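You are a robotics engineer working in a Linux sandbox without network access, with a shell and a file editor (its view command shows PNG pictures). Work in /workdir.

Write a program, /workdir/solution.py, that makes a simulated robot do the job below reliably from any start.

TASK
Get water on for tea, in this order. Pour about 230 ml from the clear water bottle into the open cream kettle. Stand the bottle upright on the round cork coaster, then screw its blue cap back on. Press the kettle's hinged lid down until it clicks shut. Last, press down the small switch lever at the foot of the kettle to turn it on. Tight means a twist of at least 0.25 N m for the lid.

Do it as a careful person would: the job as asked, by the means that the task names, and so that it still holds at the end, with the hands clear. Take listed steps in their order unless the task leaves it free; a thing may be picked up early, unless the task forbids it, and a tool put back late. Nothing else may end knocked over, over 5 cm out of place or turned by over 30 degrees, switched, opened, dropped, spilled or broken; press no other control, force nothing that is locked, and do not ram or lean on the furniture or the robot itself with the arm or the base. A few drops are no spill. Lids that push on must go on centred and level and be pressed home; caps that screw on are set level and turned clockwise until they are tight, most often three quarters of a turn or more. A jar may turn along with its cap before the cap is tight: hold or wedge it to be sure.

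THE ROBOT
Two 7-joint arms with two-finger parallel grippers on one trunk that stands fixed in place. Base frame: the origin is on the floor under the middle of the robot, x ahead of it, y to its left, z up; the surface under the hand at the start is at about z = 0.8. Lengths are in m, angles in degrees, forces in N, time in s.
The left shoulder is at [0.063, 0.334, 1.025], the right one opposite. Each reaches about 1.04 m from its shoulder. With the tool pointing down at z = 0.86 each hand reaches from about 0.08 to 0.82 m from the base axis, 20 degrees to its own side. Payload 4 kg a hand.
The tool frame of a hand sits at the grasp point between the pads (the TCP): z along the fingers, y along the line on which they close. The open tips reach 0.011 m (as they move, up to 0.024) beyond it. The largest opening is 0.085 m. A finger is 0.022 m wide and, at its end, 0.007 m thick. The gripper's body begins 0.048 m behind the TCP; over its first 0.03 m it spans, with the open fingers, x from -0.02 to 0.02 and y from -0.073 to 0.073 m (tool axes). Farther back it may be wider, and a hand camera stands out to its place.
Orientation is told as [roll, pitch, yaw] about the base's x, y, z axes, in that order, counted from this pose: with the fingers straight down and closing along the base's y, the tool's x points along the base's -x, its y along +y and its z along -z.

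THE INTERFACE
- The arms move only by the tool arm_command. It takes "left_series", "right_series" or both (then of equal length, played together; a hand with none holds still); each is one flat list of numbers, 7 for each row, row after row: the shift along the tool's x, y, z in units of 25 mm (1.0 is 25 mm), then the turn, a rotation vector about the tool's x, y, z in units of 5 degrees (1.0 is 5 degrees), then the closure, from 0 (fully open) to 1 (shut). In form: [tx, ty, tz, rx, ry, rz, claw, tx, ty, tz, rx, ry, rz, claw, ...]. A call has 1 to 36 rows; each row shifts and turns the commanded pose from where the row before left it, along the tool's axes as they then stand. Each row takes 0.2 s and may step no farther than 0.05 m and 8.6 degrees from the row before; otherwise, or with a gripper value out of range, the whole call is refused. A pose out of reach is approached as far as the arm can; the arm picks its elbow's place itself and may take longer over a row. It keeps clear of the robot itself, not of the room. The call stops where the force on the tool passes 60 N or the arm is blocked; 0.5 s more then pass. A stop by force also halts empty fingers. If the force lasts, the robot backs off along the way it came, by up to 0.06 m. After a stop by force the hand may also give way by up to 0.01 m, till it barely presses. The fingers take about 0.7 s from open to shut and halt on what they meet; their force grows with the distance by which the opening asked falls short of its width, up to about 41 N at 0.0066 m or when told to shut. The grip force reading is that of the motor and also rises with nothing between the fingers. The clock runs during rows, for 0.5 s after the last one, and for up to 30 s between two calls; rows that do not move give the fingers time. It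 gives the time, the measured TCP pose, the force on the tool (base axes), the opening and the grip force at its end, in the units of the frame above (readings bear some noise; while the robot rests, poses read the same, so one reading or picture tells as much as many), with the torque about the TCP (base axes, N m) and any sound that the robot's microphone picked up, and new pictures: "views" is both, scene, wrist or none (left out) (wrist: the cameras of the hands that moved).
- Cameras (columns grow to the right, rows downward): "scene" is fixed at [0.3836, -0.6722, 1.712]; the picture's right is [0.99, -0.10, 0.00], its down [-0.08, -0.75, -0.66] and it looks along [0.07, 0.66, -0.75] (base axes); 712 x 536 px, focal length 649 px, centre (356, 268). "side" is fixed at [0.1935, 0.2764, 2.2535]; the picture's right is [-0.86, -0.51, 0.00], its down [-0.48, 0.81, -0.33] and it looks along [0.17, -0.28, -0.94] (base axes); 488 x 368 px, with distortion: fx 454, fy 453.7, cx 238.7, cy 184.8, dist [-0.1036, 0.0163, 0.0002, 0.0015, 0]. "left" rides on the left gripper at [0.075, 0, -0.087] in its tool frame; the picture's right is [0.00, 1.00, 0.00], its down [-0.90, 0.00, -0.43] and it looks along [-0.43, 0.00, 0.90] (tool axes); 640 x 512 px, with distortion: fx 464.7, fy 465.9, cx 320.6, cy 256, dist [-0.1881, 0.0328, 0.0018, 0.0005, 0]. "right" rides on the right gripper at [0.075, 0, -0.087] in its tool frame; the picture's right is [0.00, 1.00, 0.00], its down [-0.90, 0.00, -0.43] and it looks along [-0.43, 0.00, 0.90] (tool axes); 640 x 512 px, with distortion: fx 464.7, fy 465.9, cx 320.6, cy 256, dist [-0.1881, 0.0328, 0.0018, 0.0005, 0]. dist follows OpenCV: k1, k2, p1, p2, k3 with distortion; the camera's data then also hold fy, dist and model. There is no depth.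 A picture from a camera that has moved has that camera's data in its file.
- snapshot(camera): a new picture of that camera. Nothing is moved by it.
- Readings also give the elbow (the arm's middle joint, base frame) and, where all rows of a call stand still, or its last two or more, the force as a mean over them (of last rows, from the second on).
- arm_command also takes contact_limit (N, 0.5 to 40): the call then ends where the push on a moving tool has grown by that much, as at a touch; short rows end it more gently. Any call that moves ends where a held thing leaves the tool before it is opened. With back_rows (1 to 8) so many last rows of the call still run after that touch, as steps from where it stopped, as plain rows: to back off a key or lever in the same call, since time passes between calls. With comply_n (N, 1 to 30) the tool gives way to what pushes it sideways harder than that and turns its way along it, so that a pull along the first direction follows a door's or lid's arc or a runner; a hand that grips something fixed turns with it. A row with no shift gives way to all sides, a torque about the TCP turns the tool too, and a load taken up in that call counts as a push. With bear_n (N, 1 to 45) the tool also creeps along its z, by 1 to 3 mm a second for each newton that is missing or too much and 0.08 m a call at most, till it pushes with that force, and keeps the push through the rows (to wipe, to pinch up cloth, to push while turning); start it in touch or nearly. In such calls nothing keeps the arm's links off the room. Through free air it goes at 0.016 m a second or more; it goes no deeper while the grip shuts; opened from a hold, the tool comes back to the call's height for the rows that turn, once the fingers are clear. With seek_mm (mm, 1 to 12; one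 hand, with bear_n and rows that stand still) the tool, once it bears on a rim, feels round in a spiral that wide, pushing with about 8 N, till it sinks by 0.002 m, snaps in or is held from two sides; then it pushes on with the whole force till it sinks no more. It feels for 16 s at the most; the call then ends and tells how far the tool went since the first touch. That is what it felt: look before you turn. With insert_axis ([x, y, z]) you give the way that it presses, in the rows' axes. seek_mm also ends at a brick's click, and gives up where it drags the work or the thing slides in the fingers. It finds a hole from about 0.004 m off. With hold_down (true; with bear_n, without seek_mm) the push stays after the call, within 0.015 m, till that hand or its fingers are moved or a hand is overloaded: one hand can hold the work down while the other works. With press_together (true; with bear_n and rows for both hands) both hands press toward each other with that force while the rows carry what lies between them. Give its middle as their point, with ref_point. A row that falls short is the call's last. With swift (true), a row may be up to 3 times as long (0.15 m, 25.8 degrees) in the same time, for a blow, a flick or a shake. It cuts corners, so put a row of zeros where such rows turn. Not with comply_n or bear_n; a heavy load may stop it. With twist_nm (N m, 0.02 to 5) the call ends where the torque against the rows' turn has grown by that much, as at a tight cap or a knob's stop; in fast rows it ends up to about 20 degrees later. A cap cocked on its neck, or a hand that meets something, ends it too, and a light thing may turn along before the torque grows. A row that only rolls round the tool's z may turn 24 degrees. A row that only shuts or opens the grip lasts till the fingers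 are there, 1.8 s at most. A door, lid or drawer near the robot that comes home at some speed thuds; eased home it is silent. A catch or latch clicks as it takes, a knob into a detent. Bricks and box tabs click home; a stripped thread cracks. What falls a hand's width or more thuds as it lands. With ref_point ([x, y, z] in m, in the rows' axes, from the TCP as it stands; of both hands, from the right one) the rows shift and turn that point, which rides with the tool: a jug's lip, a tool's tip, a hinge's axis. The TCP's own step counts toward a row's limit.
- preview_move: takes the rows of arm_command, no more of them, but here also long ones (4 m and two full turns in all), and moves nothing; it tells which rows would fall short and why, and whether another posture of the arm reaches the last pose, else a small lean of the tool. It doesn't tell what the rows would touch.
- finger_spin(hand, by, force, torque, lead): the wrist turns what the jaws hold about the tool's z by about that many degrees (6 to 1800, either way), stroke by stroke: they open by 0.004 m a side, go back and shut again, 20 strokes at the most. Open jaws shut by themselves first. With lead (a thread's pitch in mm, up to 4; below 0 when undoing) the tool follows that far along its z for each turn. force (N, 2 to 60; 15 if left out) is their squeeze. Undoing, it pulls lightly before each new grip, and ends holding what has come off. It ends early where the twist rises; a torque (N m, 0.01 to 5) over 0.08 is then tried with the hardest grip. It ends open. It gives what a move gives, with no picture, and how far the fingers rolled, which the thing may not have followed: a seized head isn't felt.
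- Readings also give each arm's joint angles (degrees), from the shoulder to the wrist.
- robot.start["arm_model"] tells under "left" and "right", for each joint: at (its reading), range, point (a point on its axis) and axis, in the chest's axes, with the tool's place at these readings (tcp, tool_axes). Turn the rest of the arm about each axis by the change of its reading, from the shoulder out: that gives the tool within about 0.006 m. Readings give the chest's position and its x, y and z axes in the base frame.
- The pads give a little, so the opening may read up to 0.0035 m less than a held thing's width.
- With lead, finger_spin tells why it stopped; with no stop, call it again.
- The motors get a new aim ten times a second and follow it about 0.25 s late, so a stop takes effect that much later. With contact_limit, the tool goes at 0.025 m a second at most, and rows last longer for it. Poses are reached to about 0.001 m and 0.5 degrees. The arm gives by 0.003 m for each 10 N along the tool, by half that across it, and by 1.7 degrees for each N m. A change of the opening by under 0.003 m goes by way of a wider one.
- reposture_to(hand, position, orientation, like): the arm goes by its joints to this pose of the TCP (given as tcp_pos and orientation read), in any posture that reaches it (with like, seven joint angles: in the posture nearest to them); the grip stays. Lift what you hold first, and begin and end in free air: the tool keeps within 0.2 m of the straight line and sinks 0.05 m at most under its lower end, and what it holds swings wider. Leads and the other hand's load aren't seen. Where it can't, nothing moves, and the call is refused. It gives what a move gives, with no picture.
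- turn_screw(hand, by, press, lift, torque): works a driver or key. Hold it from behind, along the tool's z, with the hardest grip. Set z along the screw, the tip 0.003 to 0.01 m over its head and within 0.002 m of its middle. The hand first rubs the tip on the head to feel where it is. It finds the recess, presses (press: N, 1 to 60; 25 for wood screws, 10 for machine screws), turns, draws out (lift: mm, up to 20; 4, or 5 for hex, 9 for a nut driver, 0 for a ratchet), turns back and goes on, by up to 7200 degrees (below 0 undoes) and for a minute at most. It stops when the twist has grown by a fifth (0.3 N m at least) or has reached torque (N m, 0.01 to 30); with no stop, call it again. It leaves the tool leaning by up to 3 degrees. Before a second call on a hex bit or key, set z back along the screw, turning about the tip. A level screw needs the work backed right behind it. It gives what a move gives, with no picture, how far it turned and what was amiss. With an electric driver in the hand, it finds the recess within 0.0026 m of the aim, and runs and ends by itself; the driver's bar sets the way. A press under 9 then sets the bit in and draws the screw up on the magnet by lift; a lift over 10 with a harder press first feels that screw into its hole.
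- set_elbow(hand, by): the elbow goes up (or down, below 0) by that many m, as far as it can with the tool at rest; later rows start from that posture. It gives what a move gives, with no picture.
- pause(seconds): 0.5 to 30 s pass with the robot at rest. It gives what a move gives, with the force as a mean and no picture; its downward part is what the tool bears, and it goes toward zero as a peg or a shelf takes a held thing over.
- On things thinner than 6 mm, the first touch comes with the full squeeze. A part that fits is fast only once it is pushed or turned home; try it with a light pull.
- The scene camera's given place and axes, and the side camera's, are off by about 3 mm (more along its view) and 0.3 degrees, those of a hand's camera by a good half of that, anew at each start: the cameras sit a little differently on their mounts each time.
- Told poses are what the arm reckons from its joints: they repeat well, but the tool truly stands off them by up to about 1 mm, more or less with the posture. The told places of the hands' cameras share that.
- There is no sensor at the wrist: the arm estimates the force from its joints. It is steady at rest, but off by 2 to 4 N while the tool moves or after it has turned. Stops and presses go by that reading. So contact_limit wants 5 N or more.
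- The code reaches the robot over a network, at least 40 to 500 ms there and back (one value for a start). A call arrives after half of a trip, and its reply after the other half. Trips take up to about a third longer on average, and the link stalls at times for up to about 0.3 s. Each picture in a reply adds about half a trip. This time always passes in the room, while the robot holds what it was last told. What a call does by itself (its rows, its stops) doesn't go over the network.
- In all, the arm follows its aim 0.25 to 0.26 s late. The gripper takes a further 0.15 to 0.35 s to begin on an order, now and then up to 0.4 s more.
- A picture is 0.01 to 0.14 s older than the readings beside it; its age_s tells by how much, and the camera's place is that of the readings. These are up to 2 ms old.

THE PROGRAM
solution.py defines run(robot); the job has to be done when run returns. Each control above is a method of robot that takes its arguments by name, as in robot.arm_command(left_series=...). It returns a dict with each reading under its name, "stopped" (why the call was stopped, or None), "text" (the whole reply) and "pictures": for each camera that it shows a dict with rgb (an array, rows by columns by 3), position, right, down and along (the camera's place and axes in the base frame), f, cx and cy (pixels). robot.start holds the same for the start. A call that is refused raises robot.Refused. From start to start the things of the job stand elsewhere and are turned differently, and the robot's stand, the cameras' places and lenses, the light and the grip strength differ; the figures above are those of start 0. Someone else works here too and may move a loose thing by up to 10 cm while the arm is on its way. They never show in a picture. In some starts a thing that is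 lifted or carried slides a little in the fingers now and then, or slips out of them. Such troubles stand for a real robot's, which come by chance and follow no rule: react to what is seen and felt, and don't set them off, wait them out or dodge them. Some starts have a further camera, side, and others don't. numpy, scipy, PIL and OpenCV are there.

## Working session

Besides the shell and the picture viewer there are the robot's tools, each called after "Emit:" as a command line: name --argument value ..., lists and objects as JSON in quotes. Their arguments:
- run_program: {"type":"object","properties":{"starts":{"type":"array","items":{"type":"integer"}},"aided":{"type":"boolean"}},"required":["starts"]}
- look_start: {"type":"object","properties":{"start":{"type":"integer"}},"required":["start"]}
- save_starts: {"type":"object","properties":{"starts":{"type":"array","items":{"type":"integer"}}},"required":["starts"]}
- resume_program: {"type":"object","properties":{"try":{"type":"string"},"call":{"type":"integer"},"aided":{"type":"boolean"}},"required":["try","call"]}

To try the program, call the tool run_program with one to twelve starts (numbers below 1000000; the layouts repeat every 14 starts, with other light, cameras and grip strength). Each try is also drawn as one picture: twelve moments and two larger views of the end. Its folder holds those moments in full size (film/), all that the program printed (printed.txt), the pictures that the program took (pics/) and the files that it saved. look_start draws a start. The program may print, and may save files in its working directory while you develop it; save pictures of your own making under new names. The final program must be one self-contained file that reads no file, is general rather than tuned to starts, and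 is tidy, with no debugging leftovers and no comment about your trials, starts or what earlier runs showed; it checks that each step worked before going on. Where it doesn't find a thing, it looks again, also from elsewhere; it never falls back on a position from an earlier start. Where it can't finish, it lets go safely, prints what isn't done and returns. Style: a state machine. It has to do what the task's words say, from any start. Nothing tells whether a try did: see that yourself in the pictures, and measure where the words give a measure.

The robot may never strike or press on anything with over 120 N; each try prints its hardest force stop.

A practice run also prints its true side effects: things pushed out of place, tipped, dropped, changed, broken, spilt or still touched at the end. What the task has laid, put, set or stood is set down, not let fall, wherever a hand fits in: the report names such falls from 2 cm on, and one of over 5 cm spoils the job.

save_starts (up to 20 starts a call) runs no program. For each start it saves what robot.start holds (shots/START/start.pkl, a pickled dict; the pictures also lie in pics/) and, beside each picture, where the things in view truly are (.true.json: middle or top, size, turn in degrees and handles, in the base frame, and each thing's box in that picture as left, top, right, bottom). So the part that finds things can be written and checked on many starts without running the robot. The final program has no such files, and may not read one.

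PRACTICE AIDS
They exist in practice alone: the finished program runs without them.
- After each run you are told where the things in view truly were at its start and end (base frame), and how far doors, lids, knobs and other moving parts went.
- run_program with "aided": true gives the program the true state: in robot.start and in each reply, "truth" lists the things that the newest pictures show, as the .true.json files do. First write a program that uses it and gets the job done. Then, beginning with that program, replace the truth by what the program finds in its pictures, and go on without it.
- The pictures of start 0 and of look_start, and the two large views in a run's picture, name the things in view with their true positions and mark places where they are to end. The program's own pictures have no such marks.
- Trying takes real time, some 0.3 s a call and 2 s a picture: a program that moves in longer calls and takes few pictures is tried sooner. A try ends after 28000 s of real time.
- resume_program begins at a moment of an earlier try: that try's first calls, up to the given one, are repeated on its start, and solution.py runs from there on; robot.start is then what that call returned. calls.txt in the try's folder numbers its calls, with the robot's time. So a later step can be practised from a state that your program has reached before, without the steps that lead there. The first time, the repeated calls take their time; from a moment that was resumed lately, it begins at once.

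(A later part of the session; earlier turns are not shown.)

View /workdir/runs/039_start171/film.png

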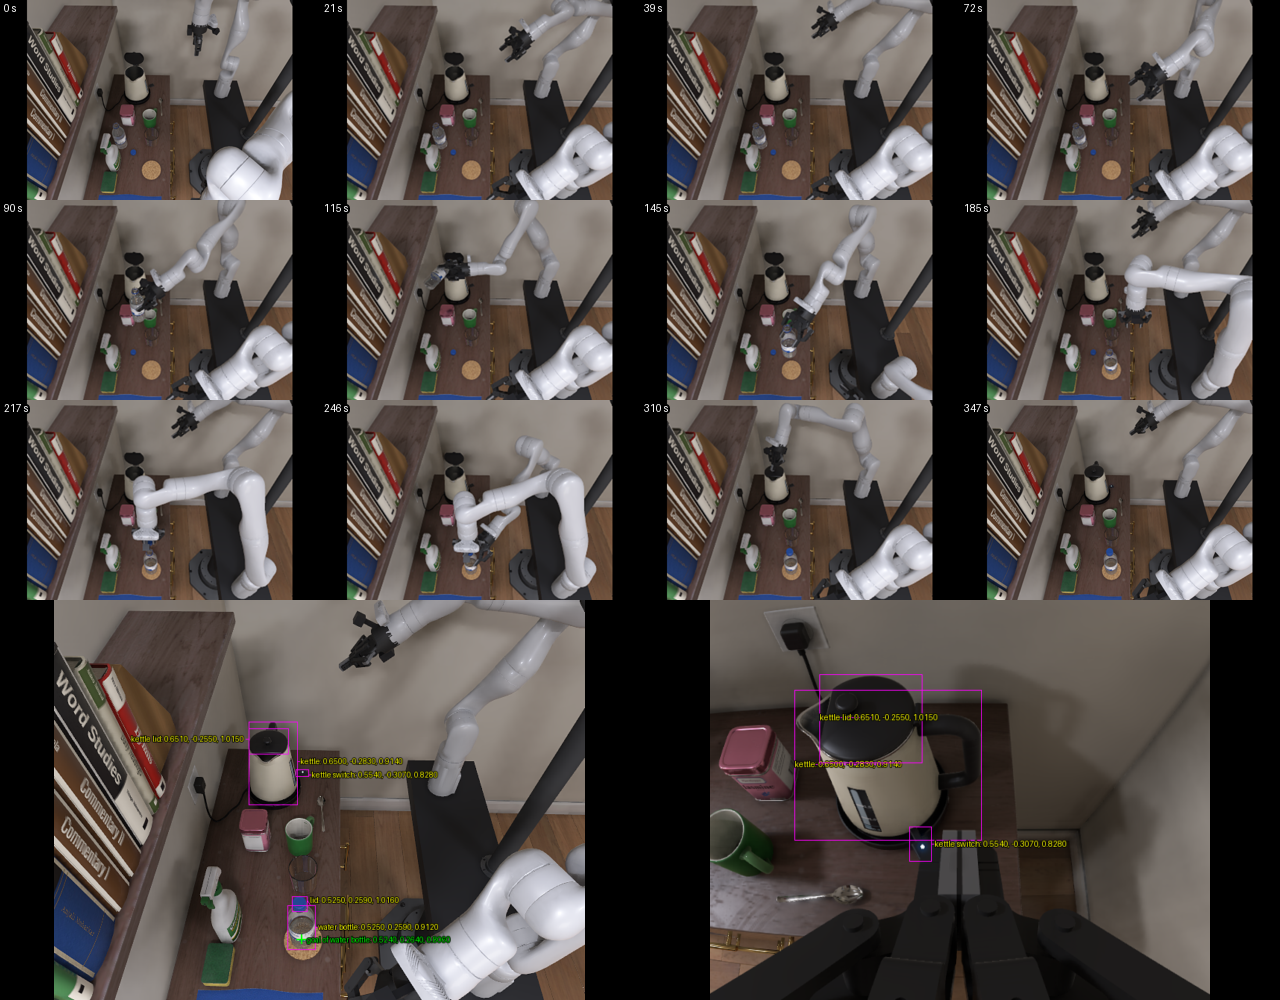

